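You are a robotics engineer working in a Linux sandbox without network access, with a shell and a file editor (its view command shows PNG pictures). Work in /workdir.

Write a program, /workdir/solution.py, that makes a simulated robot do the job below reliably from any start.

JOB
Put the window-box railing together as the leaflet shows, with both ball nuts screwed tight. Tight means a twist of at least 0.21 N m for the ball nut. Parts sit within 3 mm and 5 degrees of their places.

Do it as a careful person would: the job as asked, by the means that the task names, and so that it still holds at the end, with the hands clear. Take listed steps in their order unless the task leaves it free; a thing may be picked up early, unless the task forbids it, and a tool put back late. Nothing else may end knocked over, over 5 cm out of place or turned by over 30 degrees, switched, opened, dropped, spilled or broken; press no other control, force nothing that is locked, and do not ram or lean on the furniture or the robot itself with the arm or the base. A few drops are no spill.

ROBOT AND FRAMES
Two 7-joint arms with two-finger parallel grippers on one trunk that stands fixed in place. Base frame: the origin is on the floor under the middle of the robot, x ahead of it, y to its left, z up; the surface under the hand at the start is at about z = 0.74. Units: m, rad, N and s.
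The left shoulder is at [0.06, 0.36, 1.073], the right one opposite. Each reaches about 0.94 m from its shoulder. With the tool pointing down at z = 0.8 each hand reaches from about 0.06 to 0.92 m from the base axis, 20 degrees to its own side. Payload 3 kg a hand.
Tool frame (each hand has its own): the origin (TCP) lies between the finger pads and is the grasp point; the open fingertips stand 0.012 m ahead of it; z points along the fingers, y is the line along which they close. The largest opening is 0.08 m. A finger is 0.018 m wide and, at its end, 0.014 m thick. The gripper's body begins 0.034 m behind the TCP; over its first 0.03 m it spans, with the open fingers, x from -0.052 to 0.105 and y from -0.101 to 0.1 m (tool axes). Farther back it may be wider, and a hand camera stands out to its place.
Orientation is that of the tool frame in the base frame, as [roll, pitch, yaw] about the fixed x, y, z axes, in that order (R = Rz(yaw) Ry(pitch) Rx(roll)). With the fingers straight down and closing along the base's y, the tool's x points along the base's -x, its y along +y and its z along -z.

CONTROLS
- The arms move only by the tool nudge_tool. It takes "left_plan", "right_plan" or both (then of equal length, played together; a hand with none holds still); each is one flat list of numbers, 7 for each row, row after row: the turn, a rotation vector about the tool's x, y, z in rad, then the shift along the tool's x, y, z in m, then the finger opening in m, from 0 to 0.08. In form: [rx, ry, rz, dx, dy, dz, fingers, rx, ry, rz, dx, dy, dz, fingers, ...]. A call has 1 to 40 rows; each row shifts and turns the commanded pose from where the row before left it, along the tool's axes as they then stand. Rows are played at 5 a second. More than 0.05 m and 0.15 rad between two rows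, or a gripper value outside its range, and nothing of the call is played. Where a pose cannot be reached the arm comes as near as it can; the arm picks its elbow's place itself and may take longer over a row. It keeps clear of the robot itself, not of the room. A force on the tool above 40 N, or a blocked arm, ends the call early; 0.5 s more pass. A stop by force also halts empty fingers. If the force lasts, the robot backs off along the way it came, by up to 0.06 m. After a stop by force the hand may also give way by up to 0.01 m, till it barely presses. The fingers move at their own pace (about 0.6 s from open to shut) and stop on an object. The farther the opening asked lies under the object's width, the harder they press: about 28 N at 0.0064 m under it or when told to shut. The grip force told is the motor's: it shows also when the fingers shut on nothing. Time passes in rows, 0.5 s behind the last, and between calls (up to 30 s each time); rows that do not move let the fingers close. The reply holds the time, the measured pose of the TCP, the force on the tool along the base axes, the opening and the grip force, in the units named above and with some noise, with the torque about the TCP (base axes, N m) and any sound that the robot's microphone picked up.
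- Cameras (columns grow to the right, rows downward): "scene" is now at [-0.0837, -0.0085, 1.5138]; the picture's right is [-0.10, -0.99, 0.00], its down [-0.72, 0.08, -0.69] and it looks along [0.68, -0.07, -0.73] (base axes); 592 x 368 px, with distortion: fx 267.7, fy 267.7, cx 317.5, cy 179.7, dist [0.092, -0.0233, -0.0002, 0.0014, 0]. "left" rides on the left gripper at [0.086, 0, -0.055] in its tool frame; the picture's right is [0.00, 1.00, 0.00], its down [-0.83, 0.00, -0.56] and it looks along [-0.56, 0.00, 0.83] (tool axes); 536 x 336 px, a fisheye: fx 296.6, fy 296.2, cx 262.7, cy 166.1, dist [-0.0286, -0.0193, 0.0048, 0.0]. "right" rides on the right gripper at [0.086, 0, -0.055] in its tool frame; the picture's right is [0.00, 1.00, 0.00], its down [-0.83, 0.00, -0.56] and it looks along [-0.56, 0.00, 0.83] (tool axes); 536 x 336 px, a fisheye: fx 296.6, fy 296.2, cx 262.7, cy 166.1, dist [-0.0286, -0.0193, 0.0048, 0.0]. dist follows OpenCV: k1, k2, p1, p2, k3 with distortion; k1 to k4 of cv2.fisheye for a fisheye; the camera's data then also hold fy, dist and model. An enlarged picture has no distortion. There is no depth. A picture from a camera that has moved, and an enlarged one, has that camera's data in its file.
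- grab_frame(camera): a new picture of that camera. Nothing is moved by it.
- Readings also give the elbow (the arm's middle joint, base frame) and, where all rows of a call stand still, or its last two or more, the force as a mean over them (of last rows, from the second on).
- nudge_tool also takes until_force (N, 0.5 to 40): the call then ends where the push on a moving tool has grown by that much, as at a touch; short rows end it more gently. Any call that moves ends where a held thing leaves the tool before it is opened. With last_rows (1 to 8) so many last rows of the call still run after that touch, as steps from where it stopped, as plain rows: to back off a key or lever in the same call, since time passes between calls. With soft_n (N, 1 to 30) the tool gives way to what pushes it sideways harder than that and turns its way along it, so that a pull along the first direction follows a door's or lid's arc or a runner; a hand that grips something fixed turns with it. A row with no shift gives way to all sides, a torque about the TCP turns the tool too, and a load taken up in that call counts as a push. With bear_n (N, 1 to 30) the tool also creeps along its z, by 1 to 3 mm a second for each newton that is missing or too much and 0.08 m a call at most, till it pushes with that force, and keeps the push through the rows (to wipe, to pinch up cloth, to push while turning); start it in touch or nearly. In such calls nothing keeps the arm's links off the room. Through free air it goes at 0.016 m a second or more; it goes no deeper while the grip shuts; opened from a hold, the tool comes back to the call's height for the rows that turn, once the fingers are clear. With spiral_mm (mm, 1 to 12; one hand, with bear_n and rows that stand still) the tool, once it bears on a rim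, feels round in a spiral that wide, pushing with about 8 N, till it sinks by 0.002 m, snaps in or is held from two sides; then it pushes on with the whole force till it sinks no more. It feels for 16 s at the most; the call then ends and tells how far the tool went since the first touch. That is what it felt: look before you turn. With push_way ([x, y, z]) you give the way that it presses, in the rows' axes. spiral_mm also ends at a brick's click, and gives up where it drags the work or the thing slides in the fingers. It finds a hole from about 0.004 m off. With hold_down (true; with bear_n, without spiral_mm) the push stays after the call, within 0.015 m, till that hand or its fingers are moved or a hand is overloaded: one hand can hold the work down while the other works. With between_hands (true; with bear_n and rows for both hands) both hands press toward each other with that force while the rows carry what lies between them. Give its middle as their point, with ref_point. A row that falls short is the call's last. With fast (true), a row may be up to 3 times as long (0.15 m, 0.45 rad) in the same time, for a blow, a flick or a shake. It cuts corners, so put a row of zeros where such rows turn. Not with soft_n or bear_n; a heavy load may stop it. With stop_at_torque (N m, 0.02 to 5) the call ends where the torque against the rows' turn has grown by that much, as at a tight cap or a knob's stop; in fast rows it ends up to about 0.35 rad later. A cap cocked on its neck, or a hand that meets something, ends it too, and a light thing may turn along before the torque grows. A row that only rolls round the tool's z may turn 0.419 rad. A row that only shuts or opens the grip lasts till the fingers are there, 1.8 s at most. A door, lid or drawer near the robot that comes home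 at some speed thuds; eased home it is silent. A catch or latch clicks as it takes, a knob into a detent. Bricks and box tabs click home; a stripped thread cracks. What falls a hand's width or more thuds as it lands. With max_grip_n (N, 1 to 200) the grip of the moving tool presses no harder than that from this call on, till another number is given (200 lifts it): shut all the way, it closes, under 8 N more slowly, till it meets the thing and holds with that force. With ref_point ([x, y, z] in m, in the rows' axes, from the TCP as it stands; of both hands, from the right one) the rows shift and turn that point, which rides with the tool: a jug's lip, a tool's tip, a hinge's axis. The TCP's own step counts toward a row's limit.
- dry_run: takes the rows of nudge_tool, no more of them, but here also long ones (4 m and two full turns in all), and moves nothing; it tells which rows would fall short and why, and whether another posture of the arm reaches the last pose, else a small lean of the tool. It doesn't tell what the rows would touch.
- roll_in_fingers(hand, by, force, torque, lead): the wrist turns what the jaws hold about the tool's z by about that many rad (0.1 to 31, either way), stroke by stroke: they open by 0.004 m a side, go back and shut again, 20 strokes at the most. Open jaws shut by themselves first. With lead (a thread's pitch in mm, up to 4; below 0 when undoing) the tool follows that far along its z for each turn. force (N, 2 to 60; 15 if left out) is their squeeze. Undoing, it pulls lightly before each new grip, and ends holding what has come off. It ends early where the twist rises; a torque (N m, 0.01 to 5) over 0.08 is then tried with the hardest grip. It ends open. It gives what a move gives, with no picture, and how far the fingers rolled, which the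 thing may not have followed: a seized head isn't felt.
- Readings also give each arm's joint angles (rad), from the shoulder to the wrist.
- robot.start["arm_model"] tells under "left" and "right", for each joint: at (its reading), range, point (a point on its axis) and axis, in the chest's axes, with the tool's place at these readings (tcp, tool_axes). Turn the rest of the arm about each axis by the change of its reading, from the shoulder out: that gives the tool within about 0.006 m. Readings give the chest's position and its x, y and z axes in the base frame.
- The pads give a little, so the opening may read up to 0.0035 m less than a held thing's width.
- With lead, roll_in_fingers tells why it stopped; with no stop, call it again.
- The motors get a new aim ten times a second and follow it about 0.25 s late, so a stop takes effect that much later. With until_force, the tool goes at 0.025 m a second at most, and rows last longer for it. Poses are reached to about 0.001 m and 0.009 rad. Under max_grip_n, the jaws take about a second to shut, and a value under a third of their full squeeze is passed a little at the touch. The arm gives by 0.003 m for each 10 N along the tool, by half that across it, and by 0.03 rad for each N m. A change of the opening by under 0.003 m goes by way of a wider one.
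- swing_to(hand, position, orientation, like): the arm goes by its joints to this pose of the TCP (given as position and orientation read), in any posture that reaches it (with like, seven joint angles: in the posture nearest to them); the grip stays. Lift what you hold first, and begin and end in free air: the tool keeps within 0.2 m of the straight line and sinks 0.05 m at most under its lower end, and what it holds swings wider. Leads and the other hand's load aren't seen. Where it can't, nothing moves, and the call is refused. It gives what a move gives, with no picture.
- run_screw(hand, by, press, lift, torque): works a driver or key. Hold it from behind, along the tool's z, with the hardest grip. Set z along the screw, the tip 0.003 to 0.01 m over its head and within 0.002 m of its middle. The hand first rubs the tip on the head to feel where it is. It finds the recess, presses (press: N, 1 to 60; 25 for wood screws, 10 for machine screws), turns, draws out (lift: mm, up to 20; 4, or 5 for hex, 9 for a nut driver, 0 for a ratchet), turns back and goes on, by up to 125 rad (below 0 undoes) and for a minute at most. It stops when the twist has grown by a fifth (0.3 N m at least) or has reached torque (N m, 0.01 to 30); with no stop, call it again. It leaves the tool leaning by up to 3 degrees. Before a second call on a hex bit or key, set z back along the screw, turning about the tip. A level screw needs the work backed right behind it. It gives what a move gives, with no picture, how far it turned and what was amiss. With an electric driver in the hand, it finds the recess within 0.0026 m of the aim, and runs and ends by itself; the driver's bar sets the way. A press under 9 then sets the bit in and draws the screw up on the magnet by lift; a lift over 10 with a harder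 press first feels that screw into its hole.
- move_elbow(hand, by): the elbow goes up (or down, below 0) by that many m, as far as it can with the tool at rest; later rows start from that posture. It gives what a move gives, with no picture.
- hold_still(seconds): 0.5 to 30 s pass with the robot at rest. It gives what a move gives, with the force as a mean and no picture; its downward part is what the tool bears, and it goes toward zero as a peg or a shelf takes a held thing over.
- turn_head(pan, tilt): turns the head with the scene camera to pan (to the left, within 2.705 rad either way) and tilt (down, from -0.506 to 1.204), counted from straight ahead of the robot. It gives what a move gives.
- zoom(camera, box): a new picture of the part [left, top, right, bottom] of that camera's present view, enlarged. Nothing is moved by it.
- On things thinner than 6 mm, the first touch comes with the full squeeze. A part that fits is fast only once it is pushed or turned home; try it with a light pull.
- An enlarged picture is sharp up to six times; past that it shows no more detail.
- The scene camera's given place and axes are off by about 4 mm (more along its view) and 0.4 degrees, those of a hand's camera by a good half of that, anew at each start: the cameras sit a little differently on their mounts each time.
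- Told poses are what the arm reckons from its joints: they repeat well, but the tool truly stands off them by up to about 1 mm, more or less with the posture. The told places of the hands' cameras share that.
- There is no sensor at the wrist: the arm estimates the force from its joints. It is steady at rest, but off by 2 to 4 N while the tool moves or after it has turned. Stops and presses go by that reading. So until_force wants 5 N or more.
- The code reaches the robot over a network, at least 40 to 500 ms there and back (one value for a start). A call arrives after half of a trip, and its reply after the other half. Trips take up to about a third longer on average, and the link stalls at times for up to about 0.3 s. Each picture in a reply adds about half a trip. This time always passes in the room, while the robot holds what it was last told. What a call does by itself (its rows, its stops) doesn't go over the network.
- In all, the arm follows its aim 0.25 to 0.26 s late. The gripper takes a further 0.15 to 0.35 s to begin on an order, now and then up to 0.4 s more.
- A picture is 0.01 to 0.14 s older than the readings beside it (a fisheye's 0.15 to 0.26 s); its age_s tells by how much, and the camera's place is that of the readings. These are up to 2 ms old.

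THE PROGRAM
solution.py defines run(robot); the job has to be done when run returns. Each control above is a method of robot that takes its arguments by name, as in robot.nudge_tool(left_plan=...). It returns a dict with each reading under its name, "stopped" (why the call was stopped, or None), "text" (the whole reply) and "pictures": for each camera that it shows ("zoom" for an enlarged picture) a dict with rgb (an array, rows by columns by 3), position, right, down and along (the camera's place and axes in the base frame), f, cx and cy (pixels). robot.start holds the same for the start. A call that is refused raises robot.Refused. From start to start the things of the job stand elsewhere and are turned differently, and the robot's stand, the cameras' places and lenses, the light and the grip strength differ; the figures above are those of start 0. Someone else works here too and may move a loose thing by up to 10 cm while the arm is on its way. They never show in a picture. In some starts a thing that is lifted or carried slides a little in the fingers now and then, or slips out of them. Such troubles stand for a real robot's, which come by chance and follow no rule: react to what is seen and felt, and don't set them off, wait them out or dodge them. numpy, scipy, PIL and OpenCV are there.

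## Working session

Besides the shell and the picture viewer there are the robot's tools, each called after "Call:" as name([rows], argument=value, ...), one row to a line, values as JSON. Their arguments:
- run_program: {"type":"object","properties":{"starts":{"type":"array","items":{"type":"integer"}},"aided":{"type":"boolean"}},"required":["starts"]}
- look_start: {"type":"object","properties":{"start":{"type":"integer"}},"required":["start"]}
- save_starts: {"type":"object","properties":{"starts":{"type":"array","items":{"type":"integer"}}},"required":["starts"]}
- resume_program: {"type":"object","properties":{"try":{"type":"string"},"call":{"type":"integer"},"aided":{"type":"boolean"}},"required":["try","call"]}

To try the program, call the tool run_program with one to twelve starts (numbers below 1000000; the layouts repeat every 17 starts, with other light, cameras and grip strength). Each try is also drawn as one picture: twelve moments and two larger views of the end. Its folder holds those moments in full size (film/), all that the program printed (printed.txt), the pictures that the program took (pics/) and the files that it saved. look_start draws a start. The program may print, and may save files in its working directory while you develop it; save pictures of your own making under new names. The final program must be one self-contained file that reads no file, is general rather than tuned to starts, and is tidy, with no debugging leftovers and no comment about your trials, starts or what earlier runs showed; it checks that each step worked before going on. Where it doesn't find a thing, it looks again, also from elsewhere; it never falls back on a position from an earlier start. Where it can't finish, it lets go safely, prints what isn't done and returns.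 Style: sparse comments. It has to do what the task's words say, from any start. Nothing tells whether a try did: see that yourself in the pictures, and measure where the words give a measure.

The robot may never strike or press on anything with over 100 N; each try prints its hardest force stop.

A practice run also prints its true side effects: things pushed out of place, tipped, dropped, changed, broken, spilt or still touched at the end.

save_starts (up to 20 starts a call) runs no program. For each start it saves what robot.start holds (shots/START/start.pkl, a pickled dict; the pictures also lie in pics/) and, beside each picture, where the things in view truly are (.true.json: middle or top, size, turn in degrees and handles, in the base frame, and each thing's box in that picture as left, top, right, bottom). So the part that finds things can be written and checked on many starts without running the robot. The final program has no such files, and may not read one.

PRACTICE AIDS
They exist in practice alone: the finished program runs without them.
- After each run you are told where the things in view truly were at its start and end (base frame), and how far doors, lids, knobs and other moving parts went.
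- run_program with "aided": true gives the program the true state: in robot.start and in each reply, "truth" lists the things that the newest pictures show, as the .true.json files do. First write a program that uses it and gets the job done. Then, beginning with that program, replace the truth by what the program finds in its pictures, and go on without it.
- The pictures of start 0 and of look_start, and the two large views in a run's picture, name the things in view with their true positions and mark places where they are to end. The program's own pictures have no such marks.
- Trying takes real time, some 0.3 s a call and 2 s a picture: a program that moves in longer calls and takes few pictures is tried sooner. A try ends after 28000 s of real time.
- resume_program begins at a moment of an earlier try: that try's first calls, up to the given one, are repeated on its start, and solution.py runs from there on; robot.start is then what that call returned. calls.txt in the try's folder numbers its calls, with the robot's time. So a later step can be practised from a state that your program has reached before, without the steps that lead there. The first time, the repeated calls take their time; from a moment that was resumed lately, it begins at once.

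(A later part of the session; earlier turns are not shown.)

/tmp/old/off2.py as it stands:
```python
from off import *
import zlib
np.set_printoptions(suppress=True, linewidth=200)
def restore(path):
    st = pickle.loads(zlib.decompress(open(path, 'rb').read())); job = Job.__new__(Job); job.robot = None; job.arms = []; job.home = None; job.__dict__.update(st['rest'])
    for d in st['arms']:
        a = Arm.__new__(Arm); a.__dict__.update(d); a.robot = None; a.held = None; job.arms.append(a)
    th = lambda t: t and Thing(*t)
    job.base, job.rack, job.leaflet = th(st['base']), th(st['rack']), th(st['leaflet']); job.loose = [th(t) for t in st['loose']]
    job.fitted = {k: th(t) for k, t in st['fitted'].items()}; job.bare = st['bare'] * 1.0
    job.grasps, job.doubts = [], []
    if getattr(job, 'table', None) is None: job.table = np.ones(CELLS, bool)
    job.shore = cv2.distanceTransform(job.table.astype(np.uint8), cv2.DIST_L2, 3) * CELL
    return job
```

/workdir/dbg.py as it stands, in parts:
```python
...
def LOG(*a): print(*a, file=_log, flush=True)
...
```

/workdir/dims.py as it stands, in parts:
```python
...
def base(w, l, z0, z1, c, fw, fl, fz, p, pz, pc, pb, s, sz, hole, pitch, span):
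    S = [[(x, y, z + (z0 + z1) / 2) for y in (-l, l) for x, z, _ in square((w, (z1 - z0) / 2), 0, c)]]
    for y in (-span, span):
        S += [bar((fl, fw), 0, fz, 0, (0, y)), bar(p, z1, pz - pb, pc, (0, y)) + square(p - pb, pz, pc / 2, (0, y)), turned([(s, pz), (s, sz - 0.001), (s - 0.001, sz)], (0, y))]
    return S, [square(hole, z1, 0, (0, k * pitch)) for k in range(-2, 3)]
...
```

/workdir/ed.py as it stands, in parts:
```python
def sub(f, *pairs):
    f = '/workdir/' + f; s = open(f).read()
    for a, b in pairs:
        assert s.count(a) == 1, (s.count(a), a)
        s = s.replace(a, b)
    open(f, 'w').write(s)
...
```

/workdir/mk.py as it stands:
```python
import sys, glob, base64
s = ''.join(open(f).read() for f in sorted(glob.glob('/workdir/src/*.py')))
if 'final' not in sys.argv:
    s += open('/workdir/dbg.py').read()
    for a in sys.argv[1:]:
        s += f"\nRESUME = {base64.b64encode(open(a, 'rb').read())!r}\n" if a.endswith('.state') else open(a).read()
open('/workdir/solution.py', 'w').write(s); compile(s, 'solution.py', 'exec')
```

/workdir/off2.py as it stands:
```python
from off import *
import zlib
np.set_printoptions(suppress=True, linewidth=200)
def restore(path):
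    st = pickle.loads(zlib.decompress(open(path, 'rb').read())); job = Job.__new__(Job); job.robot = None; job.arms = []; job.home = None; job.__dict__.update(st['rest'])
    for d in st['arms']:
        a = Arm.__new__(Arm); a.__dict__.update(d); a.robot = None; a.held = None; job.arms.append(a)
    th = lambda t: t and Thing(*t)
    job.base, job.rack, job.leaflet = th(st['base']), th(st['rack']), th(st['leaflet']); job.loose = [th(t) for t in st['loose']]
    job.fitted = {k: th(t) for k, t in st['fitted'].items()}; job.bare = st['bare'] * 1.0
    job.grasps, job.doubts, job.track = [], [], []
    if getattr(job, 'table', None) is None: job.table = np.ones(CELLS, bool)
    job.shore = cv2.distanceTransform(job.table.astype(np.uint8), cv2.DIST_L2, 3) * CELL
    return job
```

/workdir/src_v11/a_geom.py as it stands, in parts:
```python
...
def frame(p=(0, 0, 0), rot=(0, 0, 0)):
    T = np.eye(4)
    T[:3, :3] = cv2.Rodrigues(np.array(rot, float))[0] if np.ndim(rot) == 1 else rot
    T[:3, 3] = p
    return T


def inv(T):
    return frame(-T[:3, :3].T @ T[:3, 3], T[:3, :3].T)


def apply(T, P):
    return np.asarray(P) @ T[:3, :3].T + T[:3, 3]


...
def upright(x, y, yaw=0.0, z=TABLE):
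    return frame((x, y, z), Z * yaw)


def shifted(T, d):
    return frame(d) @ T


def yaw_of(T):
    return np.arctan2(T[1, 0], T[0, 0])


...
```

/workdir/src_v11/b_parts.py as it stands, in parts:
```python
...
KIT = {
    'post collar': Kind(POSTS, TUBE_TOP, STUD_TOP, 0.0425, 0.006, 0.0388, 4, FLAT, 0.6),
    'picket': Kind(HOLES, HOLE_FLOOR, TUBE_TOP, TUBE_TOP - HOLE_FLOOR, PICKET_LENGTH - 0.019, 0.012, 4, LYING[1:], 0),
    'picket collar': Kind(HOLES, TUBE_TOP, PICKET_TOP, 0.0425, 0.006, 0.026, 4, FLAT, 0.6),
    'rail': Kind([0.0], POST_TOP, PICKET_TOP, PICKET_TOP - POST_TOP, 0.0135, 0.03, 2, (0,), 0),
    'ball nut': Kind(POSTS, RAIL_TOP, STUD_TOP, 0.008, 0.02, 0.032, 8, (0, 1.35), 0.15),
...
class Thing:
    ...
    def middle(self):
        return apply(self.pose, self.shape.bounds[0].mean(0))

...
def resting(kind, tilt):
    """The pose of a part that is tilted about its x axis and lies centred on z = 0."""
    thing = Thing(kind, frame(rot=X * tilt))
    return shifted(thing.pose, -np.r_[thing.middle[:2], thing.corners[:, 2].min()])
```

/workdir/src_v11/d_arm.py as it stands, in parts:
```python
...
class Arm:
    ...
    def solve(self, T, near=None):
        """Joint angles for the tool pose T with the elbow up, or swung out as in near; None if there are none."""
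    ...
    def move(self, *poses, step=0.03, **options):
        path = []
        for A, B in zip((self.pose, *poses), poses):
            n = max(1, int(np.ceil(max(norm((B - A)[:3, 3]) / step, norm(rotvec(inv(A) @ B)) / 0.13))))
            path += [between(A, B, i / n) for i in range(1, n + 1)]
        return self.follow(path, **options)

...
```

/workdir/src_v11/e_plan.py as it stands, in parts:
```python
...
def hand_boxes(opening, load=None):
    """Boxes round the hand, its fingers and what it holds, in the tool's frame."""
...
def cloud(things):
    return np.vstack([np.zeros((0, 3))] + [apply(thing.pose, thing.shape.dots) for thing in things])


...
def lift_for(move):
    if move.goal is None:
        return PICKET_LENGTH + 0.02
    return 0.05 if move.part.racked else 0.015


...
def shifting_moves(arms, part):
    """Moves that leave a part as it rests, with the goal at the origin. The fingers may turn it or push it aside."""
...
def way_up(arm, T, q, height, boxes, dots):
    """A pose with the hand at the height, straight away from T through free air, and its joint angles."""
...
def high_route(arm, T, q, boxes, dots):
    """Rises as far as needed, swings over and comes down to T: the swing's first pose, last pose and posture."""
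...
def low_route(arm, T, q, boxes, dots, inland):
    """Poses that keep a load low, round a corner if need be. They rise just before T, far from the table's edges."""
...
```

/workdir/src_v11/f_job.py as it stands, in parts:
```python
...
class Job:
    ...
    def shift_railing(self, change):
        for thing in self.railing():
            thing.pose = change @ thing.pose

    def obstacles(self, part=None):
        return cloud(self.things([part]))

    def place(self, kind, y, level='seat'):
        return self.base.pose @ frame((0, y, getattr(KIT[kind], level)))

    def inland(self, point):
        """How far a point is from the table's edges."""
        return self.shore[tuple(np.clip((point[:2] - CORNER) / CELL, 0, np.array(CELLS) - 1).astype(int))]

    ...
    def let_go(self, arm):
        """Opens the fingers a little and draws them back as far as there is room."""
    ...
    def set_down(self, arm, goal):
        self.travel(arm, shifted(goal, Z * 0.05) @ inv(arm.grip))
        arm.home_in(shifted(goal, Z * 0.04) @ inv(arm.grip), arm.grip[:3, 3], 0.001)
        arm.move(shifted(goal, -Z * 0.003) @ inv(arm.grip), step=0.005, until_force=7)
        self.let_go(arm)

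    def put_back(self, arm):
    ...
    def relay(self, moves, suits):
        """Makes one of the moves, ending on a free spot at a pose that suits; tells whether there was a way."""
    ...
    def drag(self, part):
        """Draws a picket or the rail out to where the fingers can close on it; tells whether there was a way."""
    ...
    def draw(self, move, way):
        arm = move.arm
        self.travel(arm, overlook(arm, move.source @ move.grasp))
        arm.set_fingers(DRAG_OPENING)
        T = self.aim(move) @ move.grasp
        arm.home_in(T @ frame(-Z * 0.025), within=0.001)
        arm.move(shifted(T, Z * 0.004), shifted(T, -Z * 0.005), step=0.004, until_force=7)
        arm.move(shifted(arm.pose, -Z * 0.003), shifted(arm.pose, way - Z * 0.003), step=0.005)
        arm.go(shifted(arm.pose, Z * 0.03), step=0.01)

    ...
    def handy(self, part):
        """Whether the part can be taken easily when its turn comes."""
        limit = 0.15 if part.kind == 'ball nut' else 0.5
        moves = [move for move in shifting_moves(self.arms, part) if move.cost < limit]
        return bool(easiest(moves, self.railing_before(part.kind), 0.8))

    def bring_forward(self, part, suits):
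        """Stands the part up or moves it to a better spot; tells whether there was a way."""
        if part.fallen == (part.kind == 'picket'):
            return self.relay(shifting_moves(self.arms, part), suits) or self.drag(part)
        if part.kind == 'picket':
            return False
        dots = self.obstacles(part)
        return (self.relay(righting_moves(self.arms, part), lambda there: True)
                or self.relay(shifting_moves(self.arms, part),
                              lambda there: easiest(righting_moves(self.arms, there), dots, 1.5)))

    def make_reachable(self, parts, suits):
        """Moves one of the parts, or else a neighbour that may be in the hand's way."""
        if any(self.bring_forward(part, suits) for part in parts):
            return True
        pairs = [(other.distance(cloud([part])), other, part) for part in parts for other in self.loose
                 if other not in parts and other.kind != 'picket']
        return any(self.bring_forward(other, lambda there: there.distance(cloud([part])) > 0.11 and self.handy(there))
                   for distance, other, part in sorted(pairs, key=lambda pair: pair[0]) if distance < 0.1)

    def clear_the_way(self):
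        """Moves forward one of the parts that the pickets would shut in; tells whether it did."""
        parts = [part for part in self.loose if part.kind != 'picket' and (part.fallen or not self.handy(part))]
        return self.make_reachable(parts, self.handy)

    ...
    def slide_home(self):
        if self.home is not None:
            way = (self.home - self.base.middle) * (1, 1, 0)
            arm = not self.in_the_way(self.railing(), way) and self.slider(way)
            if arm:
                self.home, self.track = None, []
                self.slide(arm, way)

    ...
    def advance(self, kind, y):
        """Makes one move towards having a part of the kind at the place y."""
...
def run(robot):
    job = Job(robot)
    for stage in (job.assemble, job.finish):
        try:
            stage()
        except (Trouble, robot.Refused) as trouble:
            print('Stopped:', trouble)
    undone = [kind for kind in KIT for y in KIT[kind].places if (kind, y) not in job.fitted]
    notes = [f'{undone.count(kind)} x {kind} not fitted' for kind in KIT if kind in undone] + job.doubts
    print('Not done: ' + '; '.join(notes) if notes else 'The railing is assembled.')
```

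```bash
cd /workdir && sed -n 56,200p runs/045_start81/log.txt | grep -v "STOPPED\|STATE" | sed 's/ M\[[^]]*\]//; s/stopped in row \([0-9]*\) ([a-z]* hand): \(.\{32\}\).*/STOP\1 \2/' | cut -c1-200; grep -n "solve(" src/*.py | cut -c1-170
```

```text
  #67 108.0 swing r   p[0.4705, -0.5355, 0.9943] w0.08 F[0.7, 0.9, 1.6] q[0.0, 2.5, -0.2, 0.9, -1.1] 
     fit v020_aim settle post collar d[0.4, 0.5, -0.0, 0.0, -0.0, -3.7] s 0.84 like 0.55 cl 0.92
  #70 111.3 nudge r 7  p[0.4517, -0.5582, 0.8048] w0.0591 F[0.3, 0.7, 1.4] q[-0.1, 2.6, -0.4, 0.4, -1.0] 
  #71 113.9 nudge r 3 {'until_force': 8} p[0.448, -0.5642, 0.7551] w0.0591 F[0.8, 0.0, 1.6] q[-0.1, 2.5, -0.4, 0.3, -1.0] 
  #72 115.8 nudge r 2 {'max_grip_n': 200} p[0.448, -0.5642, 0.7553] w0.0386 F[0.8, 0.3, 1.6] q[-0.1, 2.5, -0.4, 0.3, -1.0] 
  #73 116.7 nudge r 2  p[0.4474, -0.5644, 0.7702] w0.0386 F[1.0, -0.4, -1.7] q[-0.1, 2.5, -0.4, 0.3, -1.0] 
insert
  #74 125.7 nudge r 39  p[0.5892, -0.2257, 0.9855] w0.0384 F[-0.7, -2.1, -4.5] q[-0.1, 2.2, 0.2, 0.8, 1.6] 
     fit v021_sight measure post collar d[0.2, -0.6, -1.7, 8.3, -0.7, -0.7] s 0.38 like 0.72 cl 0.28
     fit v021_sight measure post collar d[-0.3, -0.0, 0.8, -11.6, -1.3, 0.1] s 0.61 like 0.78 cl 0.56
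     fit v021_sight sight base d[0.6, -1.7, -0.0, -0.0, 0.0, -0.2] s 0.76 cl 0.83
  #77 127.9 nudge r 1  p[0.5909, -0.2243, 0.9742] w0.0384 F[0.4, -2.1, -3.6] q[-0.1, 2.2, 0.4, 0.8, 1.5] 
  #78 128.6 nudge r 1  p[0.5901, -0.2244, 0.9718] w0.0384 F[1.2, -3.3, -3.9] q[-0.1, 2.2, 0.4, 0.8, 1.5] 
  #79 131.5 nudge r 10 {'until_force': 10} p[0.5902, -0.2264, 0.9327] w0.0384 F[-0.9, -0.7, -0.5] q[-0.1, 2.2, 0.4, 0.7, 1.5] ["STOP10 the force on the tool changed by
  #80 133.1 nudge r 4 {'until_force': 14} p[0.5904, -0.2259, 0.9323] w0.0386 F[-0.1, -0.6, -1.0] q[-0.1, 2.2, 0.4, 0.7, 1.5] ["STOP4 the force on the tool changed by
  #81 135.1 nudge r 7  p[0.5895, -0.2258, 0.9947] w0.0386 F[0.8, 0.5, -1.4] q[-0.1, 2.2, 0.3, 0.8, 1.5] 
  #82 135.8 nudge r 1  p[0.5906, -0.222, 0.993] w0.0386 F[0.2, -0.2, -0.6] q[-0.1, 2.2, 0.4, 0.8, 1.5] 
     fit v022_sight measure post collar d[0.0, -3.0, 3.7, 46.3, 0.6, 0.2] s 0.91 like 0.77 cl 0.79
     fit v022_sight measure post collar d[0.3, -1.5, 2.8, -47.0, 1.0, 2.6] s 0.63 like 0.77 cl 0.77
     fit v022_sight sight base d[0.3, -0.0, -0.0, 0.0, 0.0, 0.3] s 0.65 cl 0.84
  #85 138.0 nudge r 1  p[0.5891, -0.2266, 0.9699] w0.0386 F[0.4, -0.2, -0.3] q[-0.1, 2.2, 0.4, 0.8, 1.5] 
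  #86 138.8 nudge r 1  p[0.5903, -0.2268, 0.9683] w0.0386 F[0.0, -1.4, 0.2] q[-0.1, 2.2, 0.4, 0.8, 1.4] 
  #87 141.4 nudge r 10 {'until_force': 10} p[0.5906, -0.2267, 0.9219] w0.0386 F[0.7, -0.9, -0.8] q[-0.1, 2.2, 0.5, 0.7, 1.4] 
lower
  #88 142.3 nudge r 2 {'max_grip_n': 5} p[0.5905, -0.2268, 0.9221] w0.0389 F[0.4, -1.6, -1.8] q[-0.1, 2.2, 0.5, 0.7, 1.4] 
  #89 148.5 nudge r 28  p[0.5903, -0.2353, 0.9085] w0.0389 F[-0.5, 0.1, -3.2] q[0.0, 2.1, 1.3, 1.3, 0.6] 
  #90 153.7 nudge r 11 {'until_force': 12, 'max_grip_n': 10} p[0.5905, -0.2361, 0.8039] w0.0389 F[0.4, 1.6, -0.2] q[0.0, 2.0, 1.3, 1.2, 0.4] ["STOP11 the force on the tool changed by
  #91 154.9 nudge r 2 {'max_grip_n': 200} p[0.5905, -0.236, 0.8039] w0.0499 F[1.2, 1.0, 0.3] q[0.0, 2.0, 1.3, 1.2, 0.4] 
  #92 155.8 nudge r 2  p[0.59, -0.2872, 0.8242] w0.0499 F[1.1, 0.9, 0.2] q[-0.0, 2.0, 1.2, 1.3, 0.5] 
seated post collar -0.175
     fit v023_seated seated post collar d[0.7, -1.8, -0.9, 0.0, -0.0, 1.3] s 0.78 like 0.01 cl 0.73
   -> post collar [ 0.5907 -0.2265  0.794 ] yaw 0 tilt 0
advance post collar 0.175
take post collar [ 0.5243 -0.4968  0.7493] yaw 58 tilt 0 right cost 0.90 open 0.059 hand yaw -122 z [-0.16 -0.25 -0.96] > yaw -0 z [ 0.3  -0.   -0.96] at [0.59  0.125 0.945]
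  #95 161.1 swing r   p[0.5608, -0.4372, 0.9786] w0.0499 F[2.6, 3.9, 5.7] q[-0.0, 2.2, -0.3, 1.0, -0.9] 
     fit v024_aim settle post collar d[-0.2, 0.3, -0.0, 0.0, -0.0, 2.6] s 0.66 like 0.52 cl 0.89
  #98 164.4 nudge r 7  p[0.5318, -0.482, 0.8045] w0.0589 F[1.8, 4.7, 4.9] q[-0.1, 2.3, -0.5, 0.6, -0.8] 
  #99 167.0 nudge r 3 {'until_force': 8} p[0.5242, -0.4956, 0.7557] w0.0589 F[-0.1, -0.6, 1.0] q[-0.1, 2.3, -0.5, 0.5, -0.8] 
  #100 168.4 nudge r 2 {'max_grip_n': 200} p[0.5242, -0.4956, 0.7556] w0.0386 F[-0.4, -0.2, 0.3] q[-0.1, 2.3, -0.5, 0.5, -0.8] 
  #101 169.3 nudge r 2  p[0.5246, -0.4955, 0.7711] w0.0386 F[-0.5, -1.5, -2.1] q[-0.1, 2.3, -0.5, 0.5, -0.8] 
insert
  #102 183.5 nudge r 40  p[0.4566, -0.4745, 0.8356] w0.0386 F[-2.8, -3.6, -5.0] q[-0.0, 2.7, 1.4, 0.1, 1.4] 
  #103 192.1 nudge r 40  p[0.4837, -0.0556, 0.8344] w0.0386 F[0.5, 0.8, 0.5] q[0.1, 2.4, -0.3, 0.2, -0.9] 
  #104 197.6 nudge r 25  p[0.5878, 0.1255, 0.985] w0.0386 F[-0.5, 0.1, 1.0] q[0.3, 1.7, -0.5, 0.8, -2.1] 
     fit v025_sight measure post collar d[-0.3, -0.6, -1.3, 7.5, -0.3, -0.4] s 0.86 like 0.39 cl 0.72
     fit v025_sight measure post collar d[-0.2, -3.2, 4.6, -37.4, -0.5, -0.2] s 0.89 like 0.39 cl 0.72
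     fit v025_sight sight base d[0.1, -0.0, -0.0, 0.0, -0.0, 0.8] s 0.89 cl 0.78
  #107 199.9 nudge r 1  p[0.589, 0.1262, 0.9668] w0.0386 F[0.8, 1.0, 1.4] q[0.3, 1.7, -0.5, 0.8, -2.0] 
  #108 200.6 nudge r 1  p[0.5888, 0.125, 0.9652] w0.0386 F[1.0, 1.6, 1.5] q[0.3, 1.7, -0.5, 0.8, -2.0] 
  #109 201.4 nudge r 1  p[0.589, 0.1254, 0.966] w0.0386 F[0.5, 0.6, 1.0] q[0.3, 1.7, -0.5, 0.8, -2.0] 
  #110 204.1 nudge r 10 {'until_force': 10} p[0.5891, 0.1254, 0.9273] w0.0386 F[0.0, 0.8, -0.4] q[0.3, 1.7, -0.6, 0.7, -2.0] ["STOP10 the force on the tool changed by
  #111 205.5 nudge r 4 {'until_force': 14} p[0.5889, 0.1256, 0.9204] w0.0386 F[0.9, -1.3, 0.7] q[0.3, 1.7, -0.6, 0.7, -2.0] 
lower
  #112 206.5 nudge r 2 {'max_grip_n': 5} p[0.5888, 0.1256, 0.92] w0.0389 F[0.4, -0.6, 0.4] q[0.3, 1.7, -0.6, 0.7, -2.0] 
  #113 212.6 nudge r 28  p[0.5819, 0.1255, 0.9078] w0.0389 F[1.7, -1.4, -1.1] q[-0.2, 1.8, -1.8, 0.8, -0.7] 
  #114 217.5 nudge r 11 {'until_force': 12, 'max_grip_n': 10} p[0.5819, 0.1253, 0.8031] w0.0389 F[0.2, 0.8, -0.4] q[-0.2, 1.7, -1.9, 0.8, -0.5] 
  #115 218.9 nudge r 2 {'max_grip_n': 200} p[0.5819, 0.1254, 0.803] w0.0499 F[0.0, 0.2, -0.2] q[-0.2, 1.7, -1.9, 0.8, -0.5] 
  #116 219.9 nudge r 2  p[0.5305, 0.1245, 0.8229] w0.0499 F[-0.2, -0.5, -0.4] q[-0.2, 1.9, -1.9, 0.9, -0.5] 
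seated post collar 0.175
     fit v026_seated seated post collar d[-0.7, 0.5, -1.3, 0.0, -0.0, 2.8] s 0.83 like 0.00 cl 0.68
   -> post collar [0.5895 0.1258 0.7936] yaw 0 tilt 0
advance picket -0.112
draw
  #119 228.7 nudge r 4  p[0.5295, 0.1253, 1.0007] w0.0499 F[-0.5, 1.0, -0.1] q[-0.2, 2.0, -1.7, 0.8, -0.8] 
  #120 231.3 swing r   p[0.5784, -0.4362, 1.1084] w0.0499 F[-1.4, 0.3, -1.6] q[-0.1, 2.2, -0.8, 1.1, -0.5] 
  #121 233.6 swing r   p[0.2997, -0.6199, 1.1498] w0.0499 F[-3.0, -0.7, -4.0] q[0.0, 2.5, 0.0, 1.3, -0.2] 
  #122 235.6 swing l   p[0.625, 0.4299, 1.1445] w0.08 F[-1.4, 0.6, -1.2] q[0.0, 1.8, -0.0, 1.3, 0.2] 
  #123 238.2 swing l   p[0.6825, -0.0449, 1.0011] w0.08 F[-1.4, 0.1, -1.3] q[0.0, 1.2, -0.0, 1.2, 0.6] 
  #124 240.3 nudge l 2  p[0.6823, -0.0462, 0.9997] w0.0499 F[-0.9, 0.1, -0.4] q[0.0, 1.2, -0.0, 1.2, 0.6] 
     fit v027_aim settle rail d[0.8, -0.6, -0.0, -0.0, -0.0, 0.9] s 0.78 like 0.82 cl 0.79
  #127 243.6 nudge l 7  p[0.6823, -0.0471, 0.7916] w0.0499 F[-1.1, -0.5, -0.4] q[0.0, 1.3, -0.0, 0.9, 0.6] 
  #128 246.2 nudge l 9 {'until_force': 7} p[0.6831, -0.0468, 0.7665] w0.0499 F[0.7, 1.0, 0.0] q[0.0, 1.3, -0.0, 0.8, 0.6] ["STOP9 the force on the tool changed by
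  #129 247.9 nudge l 13  p[0.683, -0.0615, 0.7665] w0.0499 F[-0.3, -0.4, 0.4] q[0.0, 1.2, -0.0, 0.9, 0.6] ['stops so far: 1, the hardest at 40 N', 'STOP6 the force on the tool passed its
  #130 249.4 nudge l 4  p[0.6831, -0.0614, 0.7961] w0.0499 F[0.1, -0.2, -0.8] q[0.0, 1.2, -0.0, 0.9, 0.6] ['stops so far: 1, the hardest at 40 N']
look_round
  #131 251.2 swing l   p[0.6043, -0.1068, 1.0698] w0.0499 F[0.9, -0.3, 1.1] q[0.0, 1.1, 0.1, 1.5, 0.7] ['stops so far: 1, the hardest at 40 N']
find_rail
  #134 255.9 swing l   p[0.5619, -0.2266, 1.0703] w0.0499 F[1.2, -0.1, -0.9] q[0.0, 0.7, -0.0, 1.5, 0.9] ['stops so far: 1, the hardest at 40 N']
  #137 259.1 swing l   p[0.6451, 0.1142, 1.0701] w0.0499 F[1.4, 1.0, 1.1] q[-0.0, 1.4, 0.1, 1.6, 0.3] ['stops so far: 1, the hardest at 40 N']
look_round
  missing {}
  missing {}
   rail [ 0.691  -0.0561  0.747 ] yaw -0 tilt 0
advance picket -0.112
carry finial [ 0.7498 -0.027   0.7677] yaw -5 tilt 0 right cost 0.15 open 0.042 hand yaw 175 z [ 0. -0. -1.] > yaw -90 z [ 0. -0. -1.] at [0.445 0.045 0.74 ] finial [0.4452 0.0454 0.7677] yaw 90 tilt 
take finial [ 0.7498 -0.027   0.7677] yaw -5 tilt 0 right cost 0.15 open 0.042 hand yaw 175 z [ 0. -0. -1.] > yaw -90 z [ 0. -0. -1.] at [0.445 0.045 0.74 ]
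  #140 273.9 swing l   p[0.2992, 0.6205, 1.1503] w0.0499 F[1.2, 0.3, -0.4] q[0.0, 2.5, 0.0, 1.3, -0.2] ['stops so far: 1, the hardest at 40 N']
  #141 275.9 swing r   p[0.6376, -0.4702, 1.153] w0.0499 F[-2.3, -0.5, -4.3] q[0.1, 1.7, -0.0, 1.3, 0.2] ['stops so far: 1, the hardest at 40 N']
  #142 278.6 swing r   p[0.7504, -0.0291, 0.9998] w0.0499 F[-3.4, -0.5, -4.2] q[0.0, 1.0, -0.0, 1.3, 0.5] ['stops so far: 1, the hardest at 40 N']
     fit v031_aim settle finial d[-0.1, -0.2, 0.0, -0.0, -0.0, -3.4] s 0.82 like 0.93 cl 0.82
  #145 282.6 nudge r 7  p[0.7493, -0.0259, 0.8158] w0.0419 F[-3.9, 0.0, -4.0] q[0.0, 1.1, -0.0, 1.0, 0.5] ['stops so far: 1, the hardest at 40 N']
  #146 285.1 nudge r 3 {'until_force': 8} p[0.7489, -0.0267, 0.7659] w0.0419 F[0.9, -0.8, 1.1] q[0.0, 1.1, -0.0, 0.9, 0.6] ['stops so far: 1, the hardest at 40 N']
  #147 286.5 nudge r 2 {'max_grip_n': 200} p[0.7491, -0.0266, 0.7661] w0.0216 F[1.2, -1.2, 0.4] q[0.0, 1.1, -0.0, 0.9, 0.6] ['stops so far: 1, the hardest at 40 N']
  #148 287.4 nudge r 2  p[0.7487, -0.0268, 0.7812] w0.0219 F[0.7, -0.5, -1.4] q[0.0, 1.1, -0.0, 1.0, 0.6] ['stops so far: 1, the hardest at 40 N']
set_down
  #149 292.9 nudge r 21  p[0.4457, 0.0444, 0.8149] w0.0216 F[1.0, 0.3, 1.7] q[0.4, 2.2, -0.3, 0.5, -0.5] ['stops so far: 1, the hardest at 40 N']
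  #150 293.6 nudge r 1  p[0.445, 0.0449, 0.8068] w0.0216 F[1.5, 0.9, 1.4] q[0.4, 2.2, -0.4, 0.5, -0.5] ['stops so far: 1, the hardest at 40 N']
  #151 296.1 nudge r 9 {'until_force': 7} p[0.4448, 0.0456, 0.7661] w0.0216 F[-0.2, 0.3, 0.7] q[0.3, 2.1, -0.4, 0.4, -0.5] ['stops so far: 2, the hardest at 40 N', 'STOP9 the force on the tool passed 
  #152 297.5 nudge r 2 {'max_grip_n': 200} p[0.4448, 0.0456, 0.7662] w0.0327 F[-0.2, 0.4, 1.0] q[0.3, 2.1, -0.4, 0.4, -0.5] ['stops so far: 2, the hardest at 40 N']
  #153 298.5 nudge r 2  p[0.4444, 0.0454, 0.8209] w0.0327 F[-0.3, -0.5, 0.2] q[0.4, 2.2, -0.3, 0.5, -0.5] ['stops so far: 2, the hardest at 40 N']
advance picket -0.112
carry rail [ 0.691  -0.0561  0.747 ] yaw -0 tilt 0 left cost 0.47 open 0.049 hand yaw 90 z [-0. -0. -1.] > yaw 90 z [ 0. -0. -1.] at [0.445 0.325 0.74 ] rail [0.4454 0.3254 0.747 ] yaw -0 tilt 0
take rail [ 0.691  -0.0561  0.747 ] yaw -0 tilt 0 left cost 0.47 open 0.049 hand yaw 90 z [-0. -0. -1.] > yaw 90 z [ 0. -0. -1.] at [0.445 0.325 0.74 ]
  #154 303.8 nudge r 4  p[0.4449, 0.045, 0.9994] w0.0327 F[1.4, 0.1, 0.5] q[0.5, 2.1, -0.1, 0.9, -0.7] ['stops so far: 2, the hardest at 40 N']
  #155 305.4 swing r   p[0.5236, -0.3704, 1.09] w0.0327 F[0.4, -0.5, -1.7] q[0.2, 2.3, -0.0, 1.1, -0.5] ['stops so far: 2, the hardest at 40 N']
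  #156 307.2 swing r   p[0.2995, -0.6205, 1.15] w0.0327 F[-0.8, -1.9, -2.3] q[0.0, 2.5, 0.0, 1.3, -0.2] ['stops so far: 2, the hardest at 40 N']
  #157 309.9 swing l   p[0.6334, 0.4323, 1.1497] w0.0499 F[1.8, 0.6, -0.7] q[0.1, 1.8, 0.0, 1.3, -0.6] ['stops so far: 2, the hardest at 40 N']
  #158 311.9 swing l   p[0.6901, -0.0561, 1.0002] w0.0499 F[2.3, 0.8, -0.2] q[0.0, 1.1, -0.0, 1.3, -1.0] ['stops so far: 2, the hardest at 40 N']
     fit v032_aim settle rail d[0.2, -1.0, -0.0, 0.0, -0.0, 5.5] s 0.91 like 0.86 cl 0.84
  #161 316.0 nudge l 7  p[0.6918, -0.0553, 0.8081] w0.0499 F[2.0, -0.5, 0.2] q[0.0, 1.2, -0.0, 0.9, -1.0] ['stops so far: 2, the hardest at 40 N']
  #162 318.6 nudge l 3 {'until_force': 8} p[0.6906, -0.0568, 0.7563] w0.0499 F[-0.4, 1.0, 0.5] q[0.0, 1.2, -0.0, 0.9, -1.0] ['stops so far: 2, the hardest at 40 N']
  #163 319.4 nudge l 1 {'until_force': 8} p[0.6916, -0.0558, 0.7579] w0.0499 F[1.5, -1.0, -0.9] q[0.0, 1.2, -0.0, 0.9, -1.0] ['stops so far: 2, the hardest at 40 N']
  #164 320.7 nudge l 2 {'max_grip_n': 200} p[0.6915, -0.0559, 0.758] w0.0299 F[1.9, -1.1, -0.8] q[0.0, 1.2, -0.0, 0.9, -1.0] ['stops so far: 2, the hardest at 40 N']
  #165 321.7 nudge l 2  p[0.6919, -0.0561, 0.7733] w0.0299 F[2.8, 0.5, -4.2] q[0.0, 1.2, -0.0, 0.9, -1.0] ['stops so far: 2, the hardest at 40 N']
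set_down
  #166 345.9 nudge l 40  p[0.4432, 0.3264, 0.8894] w0.0299 F[2.1, -0.9, -2.9] q[-0.3, 2.8, -0.1, 0.5, -1.4] ['stops so far: 2, the hardest at 40 N']
  #167 347.3 nudge l 4  p[0.4442, 0.3263, 0.807] w0.0299 F[1.5, -0.1, -3.1] q[-0.2, 2.8, 0.2, 0.2, -1.6] ['stops so far: 2, the hardest at 40 N']
  #168 348.0 nudge l 1  p[0.4452, 0.3252, 0.7978] w0.0299 F[1.9, -0.5, -3.1] q[-0.2, 2.7, 0.2, 0.2, -1.6] ['stops so far: 2, the hardest at 40 N']
  #169 350.6 nudge l 9 {'until_force': 7} p[0.4457, 0.3248, 0.7577] w0.0299 F[0.6, 0.3, -4.2] q[-0.1, 2.7, 0.3, 0.1, -1.7] ['stops so far: 2, the hardest at 40 N', "STOP9 the force on the tool changed
  #170 351.8 nudge l 2 {'max_grip_n': 200} p[0.4447, 0.325, 0.7576] w0.0409 F[0.9, 0.3, -0.2] q[-0.1, 2.7, 0.3, 0.1, -1.7] ['stops so far: 2, the hardest at 40 N']
  #171 352.8 nudge l 2  p[0.4452, 0.3258, 0.8126] w0.0409 F[-0.2, 0.2, -2.1] q[-0.2, 2.8, 0.1, 0.2, -1.6] ['stops so far: 2, the hardest at 40 N']
advance picket -0.112
take picket [0.7669 0.3239 0.8485] yaw 22 tilt 0 left cost 0.18 open 0.032 hand yaw -158 z [ 0.  0. -1.] > yaw 180 z [ 0. -0. -1.] at [ 0.59  -0.162  0.785]
  #172 359.9 nudge l 5  p[0.4447, 0.3259, 1.0] w0.0409 F[-0.9, 0.4, -0.8] q[-0.2, 2.7, -0.1, 0.9, -1.4] ['stops so far: 2, the hardest at 40 N']
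  #173 363.1 swing l   p[0.7666, 0.3236, 1.026] w0.0409 F[-3.7, 1.6, -0.6] q[-0.0, 1.4, 0.0, 1.2, 0.4] ['stops so far: 2, the hardest at 40 N']
     fit v033_aim aim picket d[-0.7, 0.4, -0.0, 0.6, 2.7, 3.5] s 0.88 like 0.90 cl 0.79
  #176 365.8 nudge l 2  p[0.7668, 0.3241, 0.9861] w0.032 F[-3.2, 2.4, 0.1] q[-0.0, 1.5, -0.0, 1.1, 0.4] ['stops so far: 2, the hardest at 40 N']
  #177 368.4 nudge l 3 {'until_force': 8} p[0.766, 0.3241, 0.936] w0.032 F[-0.2, -2.1, -1.5] q[-0.0, 1.5, 0.0, 1.0, 0.4] ['stops so far: 2, the hardest at 40 N']
  #178 369.8 nudge l 2 {'max_grip_n': 200} p[0.7663, 0.3234, 0.9363] w0.012 F[0.3, -1.6, -1.6] q[-0.0, 1.5, 0.0, 1.0, 0.4] ['stops so far: 2, the hardest at 40 N']
  #179 371.1 nudge l 4  p[0.7665, 0.3234, 0.9856] w0.012 F[0.2, -1.3, -3.6] q[-0.0, 1.5, 0.0, 1.1, 0.4] ['stops so far: 2, the hardest at 40 N']
insert
  #180 376.8 nudge l 24  p[0.5901, -0.1618, 1.0006] w0.012 F[0.7, -1.3, -2.9] q[0.2, 1.2, -0.1, 1.2, 0.8] ['stops so far: 2, the hardest at 40 N']
src/c_view.py:154:            x -= spread * np.linalg.solve(J.T @ (w[:, None] * J) + np.eye(len(x)), J.T @ (w * r) + x / spread)
src/d_arm.py:72:    def solve(self, T, near=None):
src/d_arm.py:90:            change = np.linalg.solve(J.T @ J + 1e-4 * np.eye(6), J.T @ miss)
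src/e_plan.py:65:        q = arm.solve(T, postures[-1])
src/e_plan.py:102:    return high if arm.solve(high) is not None else T @ frame(-Z * PEEK)
src/e_plan.py:216:                    way_out = way_up(move.arm, over, move.arm.solve(over), 1.04, hand_boxes(opening), dots)
src/e_plan.py:266:        return arm.solve(frame(node[:3], turns[node[3]]))
src/f_job.py:89:            if arm.solve(T) is not None:
src/f_job.py:103:            if arm.solve(T) is not None:
src/f_job.py:239:        q = arm.solve(T)
src/f_job.py:390:            q = arm.solve(T, arm.joints)
src/f_job.py:426:            q = arm.solve(T, arm.joints)
src/f_job.py:436:            if T is arm.pose or arm.solve(T) is not None:
```

```bash
cd /workdir && cat > e20.py <<'E'
from ed import *
F = 'src/f_job.py'
sub('src/e_plan.py',
("""                    way_out = way_up(move.arm, over, move.arm.solve(over), 1.04, hand_boxes(opening), dots)
                    cost += 0.6 if way_out else np.inf
""", """                    q = move.arm.solve(over)
                    cost += 0.6 if q is not None and way_up(move.arm, over, q, 1.04, hand_boxes(opening), dots) else np.inf
""".replace("cost += 0.6 if q is not None and way_up(move.arm, over, q, 1.04, hand_boxes(opening), dots) else np.inf",
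            "way_out = q is not None and way_up(move.arm, over, q, 1.04, hand_boxes(opening), dots)\n                    cost += 0.6 if way_out else np.inf")))
sub(F,
("""        arm.move(shifted(goal, -Z * 0.003) @ inv(arm.grip), step=0.005, until_force=7)
        self.let_go(arm)
""", """        for height, step in ((0.004, 0.005), (-0.003, 0.0015)):
            if arm.move(shifted(goal, Z * height) @ inv(arm.grip), step=step, until_force=7):
                break
        self.let_go(arm)
"""),
("""        arm.move(shifted(T, Z * 0.004), shifted(T, -Z * 0.005), step=0.004, until_force=7)
        arm.move(shifted(arm.pose, -Z * 0.003), shifted(arm.pose, way - Z * 0.003), step=0.005)
""", """        arm.move(shifted(T, Z * 0.003), step=0.005, until_force=7)
        arm.move(*[arm.pose] * 6, shifted(arm.pose, way), step=0.005, bear_n=8, push_way=(-T[2, :3]).tolist())
"""),
("""            return self.relay(shifting_moves(self.arms, part), suits) or self.drag(part)
""", """            return self.relay(shifting_moves(self.arms, part), suits)
"""),
("""        \"\"\"Moves one of the parts, or else a neighbour that may be in the hand's way.\"\"\"
""", """        \"\"\"Moves one of the parts, or else a neighbour that may be in the hand's way. Dragging comes last.\"\"\"
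"""),
("""        return any(self.bring_forward(other, lambda there: there.distance(cloud([part])) > 0.11 and self.handy(there))
                   for distance, other, part in sorted(pairs, key=lambda pair: pair[0]) if distance < 0.1)
""", """        pairs = [(other, part) for distance, other, part in sorted(pairs, key=lambda pair: pair[0]) if distance < 0.1]
        return (any(self.bring_forward(other, lambda there: there.distance(cloud([part])) > 0.11 and self.handy(there))
                    for other, part in pairs) or any(map(self.drag, parts + [other for other, _ in pairs])))
"""),
("        except (Trouble, robot.Refused) as trouble:\n", "        except Exception as trouble:\n"))
E
python3 e20.py; awk 'length > 120 {print FILENAME": "FNR}' src/*.py; cat t42.py; cat exp16.py exp17.py; ls runs/045_start81/*.state runs/045_start77/*.state runs/041_start70/*.state | xargs -n1 basename | tr '\n' ' '; head -5 runs/043*/calls.txt; ls runs | tail -15; sed -n 120,200p dbg.py
```

```text
import t12, off2
from off2 import *
L = pickle.load(open('leaflets.pkl', 'rb'))
def rest(path):
    job = off2.restore(path); job.leaflet.pose = L[path.rsplit('/', 1)[0]]
    def slide(arm, way): print('   SLIDE', way); job.shift_railing(frame(way))
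    job.slide = slide
    return job
t12.restore = rest
for n in sys.argv[1:]:
    t12.dry(sorted(glob.glob(f'runs/031_start{n}/s*.state') or glob.glob(f'runs/028_start{n}/s*.state'))[0])

_assemble = Job.assemble
def _short(self):
    for y in HOLES: self.complete('picket', y)
Job.assemble = _short

def _short(self):
    self.loose = [p for p in self.loose if p.kind != 'picket']
    self.table = table_cells(self.bare, self.base.pose[:2, 3]); self.shore = cv2.distanceTransform(self.table.astype(np.uint8), cv2.DIST_L2, 3) * CELL
    self.look_round(self.rack.middle)
    for y in HOLES: self.complete('picket', y)
Job.assemble = _short
s0065.state s0086.state s0108.state s0122.state s0135.state s0154.state s0171.state s0189.state s0206.state s0220.state s0236.state s0247.state s0271.state s0285.state s0302.state s0308.state s0313.state s0318.state s0067.state s0083.state s0103.state s0129.state s0145.state s0158.state s0174.state s0065.state s0094.state s0118.state s0139.state s0153.state s0171.state s0189.state s0205.state s0225.state s0241.state s0257.state s0278.state s0297.state s0320.state s0342.state s0356.state s0371.state s0390.state s0410.state s0440.state s0475.state s0491.state s0511.state s0530.state s0548.state s0562.state 1 2.3 s swing_to
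2 5.0 s swing_to
3 6.1 s turn_head
4 7.2 s hold_still
5 7.3 s zoom
041_start72
041_start73
042_start70
043_start70
044_start70
045_start74
045_start75
045_start76
045_start77
045_start78
045_start79
045_start80
045_start81
045_start82
045_start83
_move = Arm.move
def _dbg_move(self, *poses, **k):
    r = _move(self, *poses, **k)
    if self.held and self.held.kind == 'rail' and self.pose[2, 3] > 0.92: LOG('     rail miss', _p(inv(poses[-1] @ self.grip) @ self.pose @ self.grip))
    return r
Arm.move = _dbg_move
_insert = Job.insert
def _dbg_insert(self, move, y):
    n = _S['n']
    try: return _insert(self, move, y)
    finally:
        if _S['n'] - n > 1: _N.append(f"#{_S['calls']}:{move.part.kind} x{_S['n'] - n};")
Job.insert = _dbg_insert
```

```bash
cd /workdir && head -12 runs/043_start70/log.txt | cut -c1-160; grep -n "draw" -A9 runs/043_start70/log.txt | sed 's/ M\[[^]]*\]//' | cut -c1-170 | head -30; cat t12.py; cat > exp18.py <<'E'

def _short(self):
    for _ in range(2):
        rail = next(p for p in self.loose if p.kind == 'rail')
        LOG('DRAG', self.drag(rail))
    LOG('CLEAR', self.clear_the_way())
Job.assemble = _short
E
python3 mk.py runs/045_start81/s0118.state exp18.py
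```

```text
STATE 247 rss 105
advance picket 0.112
carry picket collar [ 0.5199 -0.1297  0.7484] yaw -90 tilt 0 right cost 1.63 open 0.080 hand yaw -150 z [ 0.13  0.07 -0.99] > yaw 0 z [-0.15 -0.   -0.99] at [0.
take picket collar [ 0.5199 -0.1297  0.7484] yaw -90 tilt 0 right cost 1.63 open 0.080 hand yaw -150 z [ 0.13  0.07 -0.99] > yaw 0 z [-0.15 -0.   -0.99] at [0.3
  #248 513.6 swing r   p[0.4795, -0.1339, 0.9943] w0.0405 F[1.9, -1.0, 3.1] M[0.14, 0.32, -0.14] q[-0.0, 2.5, 0.0, 0.6, -0.0] 
     truth [('small collar', [0.52, -0.138, 0.748], 156.0, 0)]
     fit v055_aim settle picket collar d[0.3, -0.2, -0.0, -0.0, -0.0, 61.3] s 0.64 like 0.75 cl 0.52
  #251 516.9 nudge r 7  p[0.5106, -0.1197, 0.8048] w0.0796 F[0.5, -1.2, 1.3] M[0.15, -0.05, 0.03] q[-0.1, 2.4, -0.2, 0.2, 0.5] 
  #252 519.6 nudge r 3 {'until_force': 8} p[0.5164, -0.1193, 0.7638] w0.0796 F[-1.1, 0.2, 1.1] M[-0.09, 0.0, -0.13] q[-0.1, 2.4, -0.2, 0.1, 0.5] ["stopped in ro
     STOPPED stopped in row 3 (right hand): the force on the tool changed by as much as was asked; the commanded pose now lies on the row's line, as far along a
  #253 520.6 nudge r 1 {'until_force': 8} p[0.5164, -0.1193, 0.7636] w0.0796 F[-2.8, -2.1, 2.6] M[0.36, -0.06, 0.05] q[-0.1, 2.4, -0.2, 0.1, 0.5] ["stopped in r
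     STOPPED stopped in row 1 (right hand): the force on the tool changed by as much as was asked; the commanded pose now lies on the row's line, as far along a
77:draw
78-  #292 678.7 swing l   p[0.3, 0.6199, 1.1499] w0.0408 F[1.2, -0.2, -1.1] q[0.0, 2.5, 0.0, 1.3, -0.2] 
79-  #293 681.5 swing r   p[0.5131, -0.4053, 1.0768] w0.0459 F[-2.4, 3.3, -5.7] q[0.0, 2.4, -0.2, 0.9, 0.4] 
80-  #294 683.7 swing r   p[0.4625, -0.0193, 0.9798] w0.0459 F[-1.8, 2.1, -6.7] q[0.1, 2.4, -0.4, 0.6, 1.0] 
81-  #295 685.0 nudge r 2  p[0.4625, -0.0196, 0.9799] w0.05 F[-1.7, 2.2, -7.2] q[0.1, 2.4, -0.4, 0.6, 1.0] 
82-     truth [('picket', [0.525, -0.01, 0.746], 0.0, 90)]
83-     fit v062_aim aim picket d[0.1, -0.0, 0.9, 0.0, 1.9, 0.0] s 0.82 like 0.70 cl 0.60
84-  #298 688.3 nudge r 7  p[0.5217, -0.0202, 0.7897] w0.05 F[-1.3, 1.4, -5.0] q[-0.1, 2.2, -0.6, 0.2, 1.2] 
85-  #299 690.9 nudge r 9 {'until_force': 7} p[0.5295, -0.0202, 0.7665] w0.05 F[-1.7, -0.3, 0.3] q[-0.2, 2.2, -0.7, 0.1, 1.3] ["stopped in row 9 (right hand): the force o
86-     STOPPED stopped in row 9 (right hand): the force on the tool changed by as much as was asked; the commanded pose now lies on the row's line, as far along as the t
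from off2 import *
def dry(path):
    job = restore(path); t = time.time(); job.grasps, job.doubts = [], []
    if getattr(job, 'table', None) is None: job.table = np.ones(CELLS, bool)
    for a in job.arms: a.parked = True
    out = []
    def d(move): return f"{move.part.kind[0:2] if 'collar' not in move.part.kind else move.part.kind[:2] + 'c'}{move.arm.name[0].upper()}{move.cost:.1f}"
    def route(move, T):
        a = move.arm; a.pose = shifted(move.source @ move.grasp, Z * lift_for(move)); a.joints = a.solve(a.pose); t = time.time()
        boxes = hand_boxes(KIT[move.part.kind].width, apply(inv(move.grasp), move.part.shape.dots))
        r = low_route(a, T, a.solve(T), boxes, job.obstacles(move.part), job.inland)
        if r is None: return f'(HIGH {time.time() - t:.1f}s)'
        low = [s for s in r if abs(s[2, 3] - r[0][2, 3]) < 1e-4]; v = low[-1]; L = sum(norm((b - a)[:3, 3]) for a, b in zip(r, r[1:]))
        return f'(z{(r[0][2, 3] - a.pose[2, 3] + 0.015) * 100:.0f} L{L * 100:.0f} y{np.degrees(wrap(yaw_of(v) - yaw_of(T))):.0f}:{(v[:2, 3] - T[:2, 3])[0] * 100:.0f},{(v[:2, 3] - T[:2, 3])[1] * 100:.0f}' + (f' {time.time() - t:.1f}s' if time.time() - t > 1 else '') + ')'
    def fit_(move, y):
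        out.append(d(move) + route(move, shifted(job.place(move.part.kind, y, 'entry'), Z * 0.025 - 0.055 * X * (move.part.kind == 'rail')) @ frame(rot=(inv(job.base.pose) @ move.goal)[:3, :3]) @ move.grasp)); job.loose.remove(move.part); job.fitted[move.part.kind, y] = Thing(move.part.kind, job.place(move.part.kind, y))
        for a in job.arms: a.parked = a is not move.arm
    def carry(move, there):
        out.append(f"[{d(move)}{route(move, shifted(move.goal, Z * 0.05) @ move.grasp)} {(move.part.middle - job.base.pose[:3, 3])[:2].round(2)}>{(there.middle - job.base.pose[:3, 3])[:2].round(2)} t{time.time() - t:.0f}]"); move.part.pose = there.pose
        if len(out) > 45: raise Trouble('loop')
    job.fit, job.carry = fit_, carry
    try:
        for kind in KIT:
            for y in KIT[kind].places:
                while (kind, y) not in job.fitted: job.advance(kind, y)
    except Trouble as e: out.append(f'TROUBLE {e} {[(p.middle - job.base.pose[:3, 3])[:2].round(3) for p in job.loose if p.kind == kind]}')
    print(path.split('/')[1], job.base.pose[:2, 3].round(2), ' '.join(out), f'{time.time() - t:.0f}s', flush=True)
if __name__ == '__main__':
    for n in sys.argv[1:]:
        dry(sorted(glob.glob(f'runs/02[278]_start{n}/s*.state') or glob.glob(f'runs/01[79]_start{n}/s*.state') or glob.glob(f'runs/009_start{n}/s*.state'))[0])
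```

```bash
cd /workdir && cat > t76.py <<'E'
from off2 import *
import traceback
rng = np.random.default_rng(int(sys.argv[1]))
files = sorted(glob.glob('runs/045_*/s*.state') + glob.glob('runs/041_*/s*.state'))
for trial in range(int(sys.argv[2])):
    f = files[rng.integers(len(files))]; job = restore(f)
    todo = [(k, y) for k in KIT for y in KIT[k].places if (k, y) not in job.fitted]
    if not todo: continue
    kind, y = todo[0]; parts = [p for p in job.loose if p.kind == kind]
    if not parts: continue
    part = parts[rng.integers(len(parts))]; dots = job.obstacles(part); start = part.middle
    # the others of the kind count as fitted, so that this one has to be fetched
    for other in parts:
        if other is not part and len([1 for k, _ in todo if k == kind]) > 1:
            job.loose.remove(other); k, yy = todo.pop(0); job.fitted[k, yy] = Thing(k, job.place(k, yy))
    kind, y = todo[0]; dots = job.obstacles(part)
    for _ in range(500):
        fall = rng.random() < 0.6 or kind == 'picket'
        t = rng.random(); at = (start * (1 - t) + t * job.place(kind, y)[:3, 3] + rng.normal(0, 0.04, 3)) if fall else start + rng.uniform(-0.07, 0.07, 3)
        rests = KIT[kind].rests; tilt = rests[rng.integers(len(rests))] if fall else 0
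        part.pose = upright(at[0], at[1], rng.uniform(-3.14, 3.14) if kind != 'rail' else rng.normal(0, 0.3)) @ resting(kind, tilt)
        if part.distance(dots) > 0.001 and min(job.inland(c) for c in part.corners) > 0.01 and job.base.distance(part.middle) > 0.005: break
    where = f"{f.split('/')[1][-2:]} {os.path.basename(f)[1:5]} {kind} {(part.middle - job.base.middle)[:2].round(3)} yaw {np.degrees(yaw_of(part.pose)):.0f} tilt {np.degrees(tilt):.0f}:"; out = []; t0 = time.time()
    def route(move, T):
        a = move.arm; a.pose = shifted(move.source @ move.grasp, Z * lift_for(move)); a.joints = a.solve(a.pose); q = a.solve(T)
        if a.joints is None or q is None: return '(NOQ)'
        boxes = hand_boxes(KIT[move.part.kind].width, apply(inv(move.grasp), move.part.shape.dots)); dots = job.obstacles(move.part)
        return '' if low_route(a, T, q, boxes, dots, job.inland) else '(high)' if high_route(a, T, q, boxes, dots) else '(NOROUTE)'
    def fit_(move, y):
        r = '' if move.goal is None else route(move, shifted(job.place(move.part.kind, y, 'entry'), Z * 0.025 - 0.055 * X * (move.part.kind == 'rail')) @ frame(rot=(inv(job.base.pose) @ move.goal)[:3, :3]) @ move.grasp)
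        out.append(f'fit {move.cost:.1f}{r}'); job.loose.remove(move.part); job.fitted[move.part.kind, y] = Thing(move.part.kind, job.place(move.part.kind, y))
    def carry(move, there):
        out.append(f'carry {move.part.kind}' + route(move, shifted(move.goal, Z * 0.05) @ move.grasp)); move.part.pose = there.pose
        if abs(there.tilt - KIT[there.kind].rights) < 0.02 or there.tilt < 0.62: move.part.pose = upright(*there.middle[:2], yaw_of(there.pose))
        elif there.kind != 'picket': move.part.pose = upright(*there.middle[:2], yaw_of(there.pose)) @ resting(there.kind, min(KIT[there.kind].rests, key=lambda t: abs(t - there.tilt)))
    def slide(arm, way): out.append(f'slide {way[:2].round(2)}'); job.shift_railing(frame(way))
    def draw(move, way): out.append(f'draw {move.part.kind} {way[:2].round(2)}'); job.again = Thing(move.part.kind, shifted(move.part.pose, way))
    job.fit, job.carry, job.slide, job.draw, job.look_round = fit_, carry, slide, draw, lambda near: job.loose.append(job.again)
    try:
        while (kind, y) not in job.fitted and len(out) < 15: job.advance(kind, y)
        if (kind, y) not in job.fitted: out.append('LOOP')
        job.slide_home()
    except Trouble as e: out.append(f'TROUBLE {e}')
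    except Exception: out.append('CRASH ' + traceback.format_exc()[-700:])
    print(where, '; '.join(out), f'{time.time() - t0:.0f}s', flush=True)
E
OMP_NUM_THREADS=1 nohup nice python3 t76.py 1 1500 > o1.txt 2>&1 &
sleep 45; cat o1.txt
```

```text
73 0207 picket [0.039 0.259] yaw -107 tilt 90: slide [0.09 0.  ]; carry picket; fit 0.3; slide [-0.09  0.  ] 16s
73 0497 finial [-0.127 -0.417] yaw 81 tilt 0: fit 0.5 2s
69 0334 picket collar [-0.065 -0.241] yaw -157 tilt 0: fit 1.3 5s
73 0064 post collar [-0.135 -0.438] yaw -111 tilt 0: carry post collar; fit 1.1 3s
74 0391 ball nut [-0.13   0.139] yaw -10 tilt 77: carry ball nut; fit 0.5 5s
75 0541 finial [ 0.011 -0.285] yaw 142 tilt 0: fit 0.4 4s
79 0464 finial [ 0.006 -0.277] yaw 58 tilt 0: fit 0.6 5s
81 0410 ball nut [-0.107 -0.045] yaw -178 tilt 0: fit 0.1 1s
```

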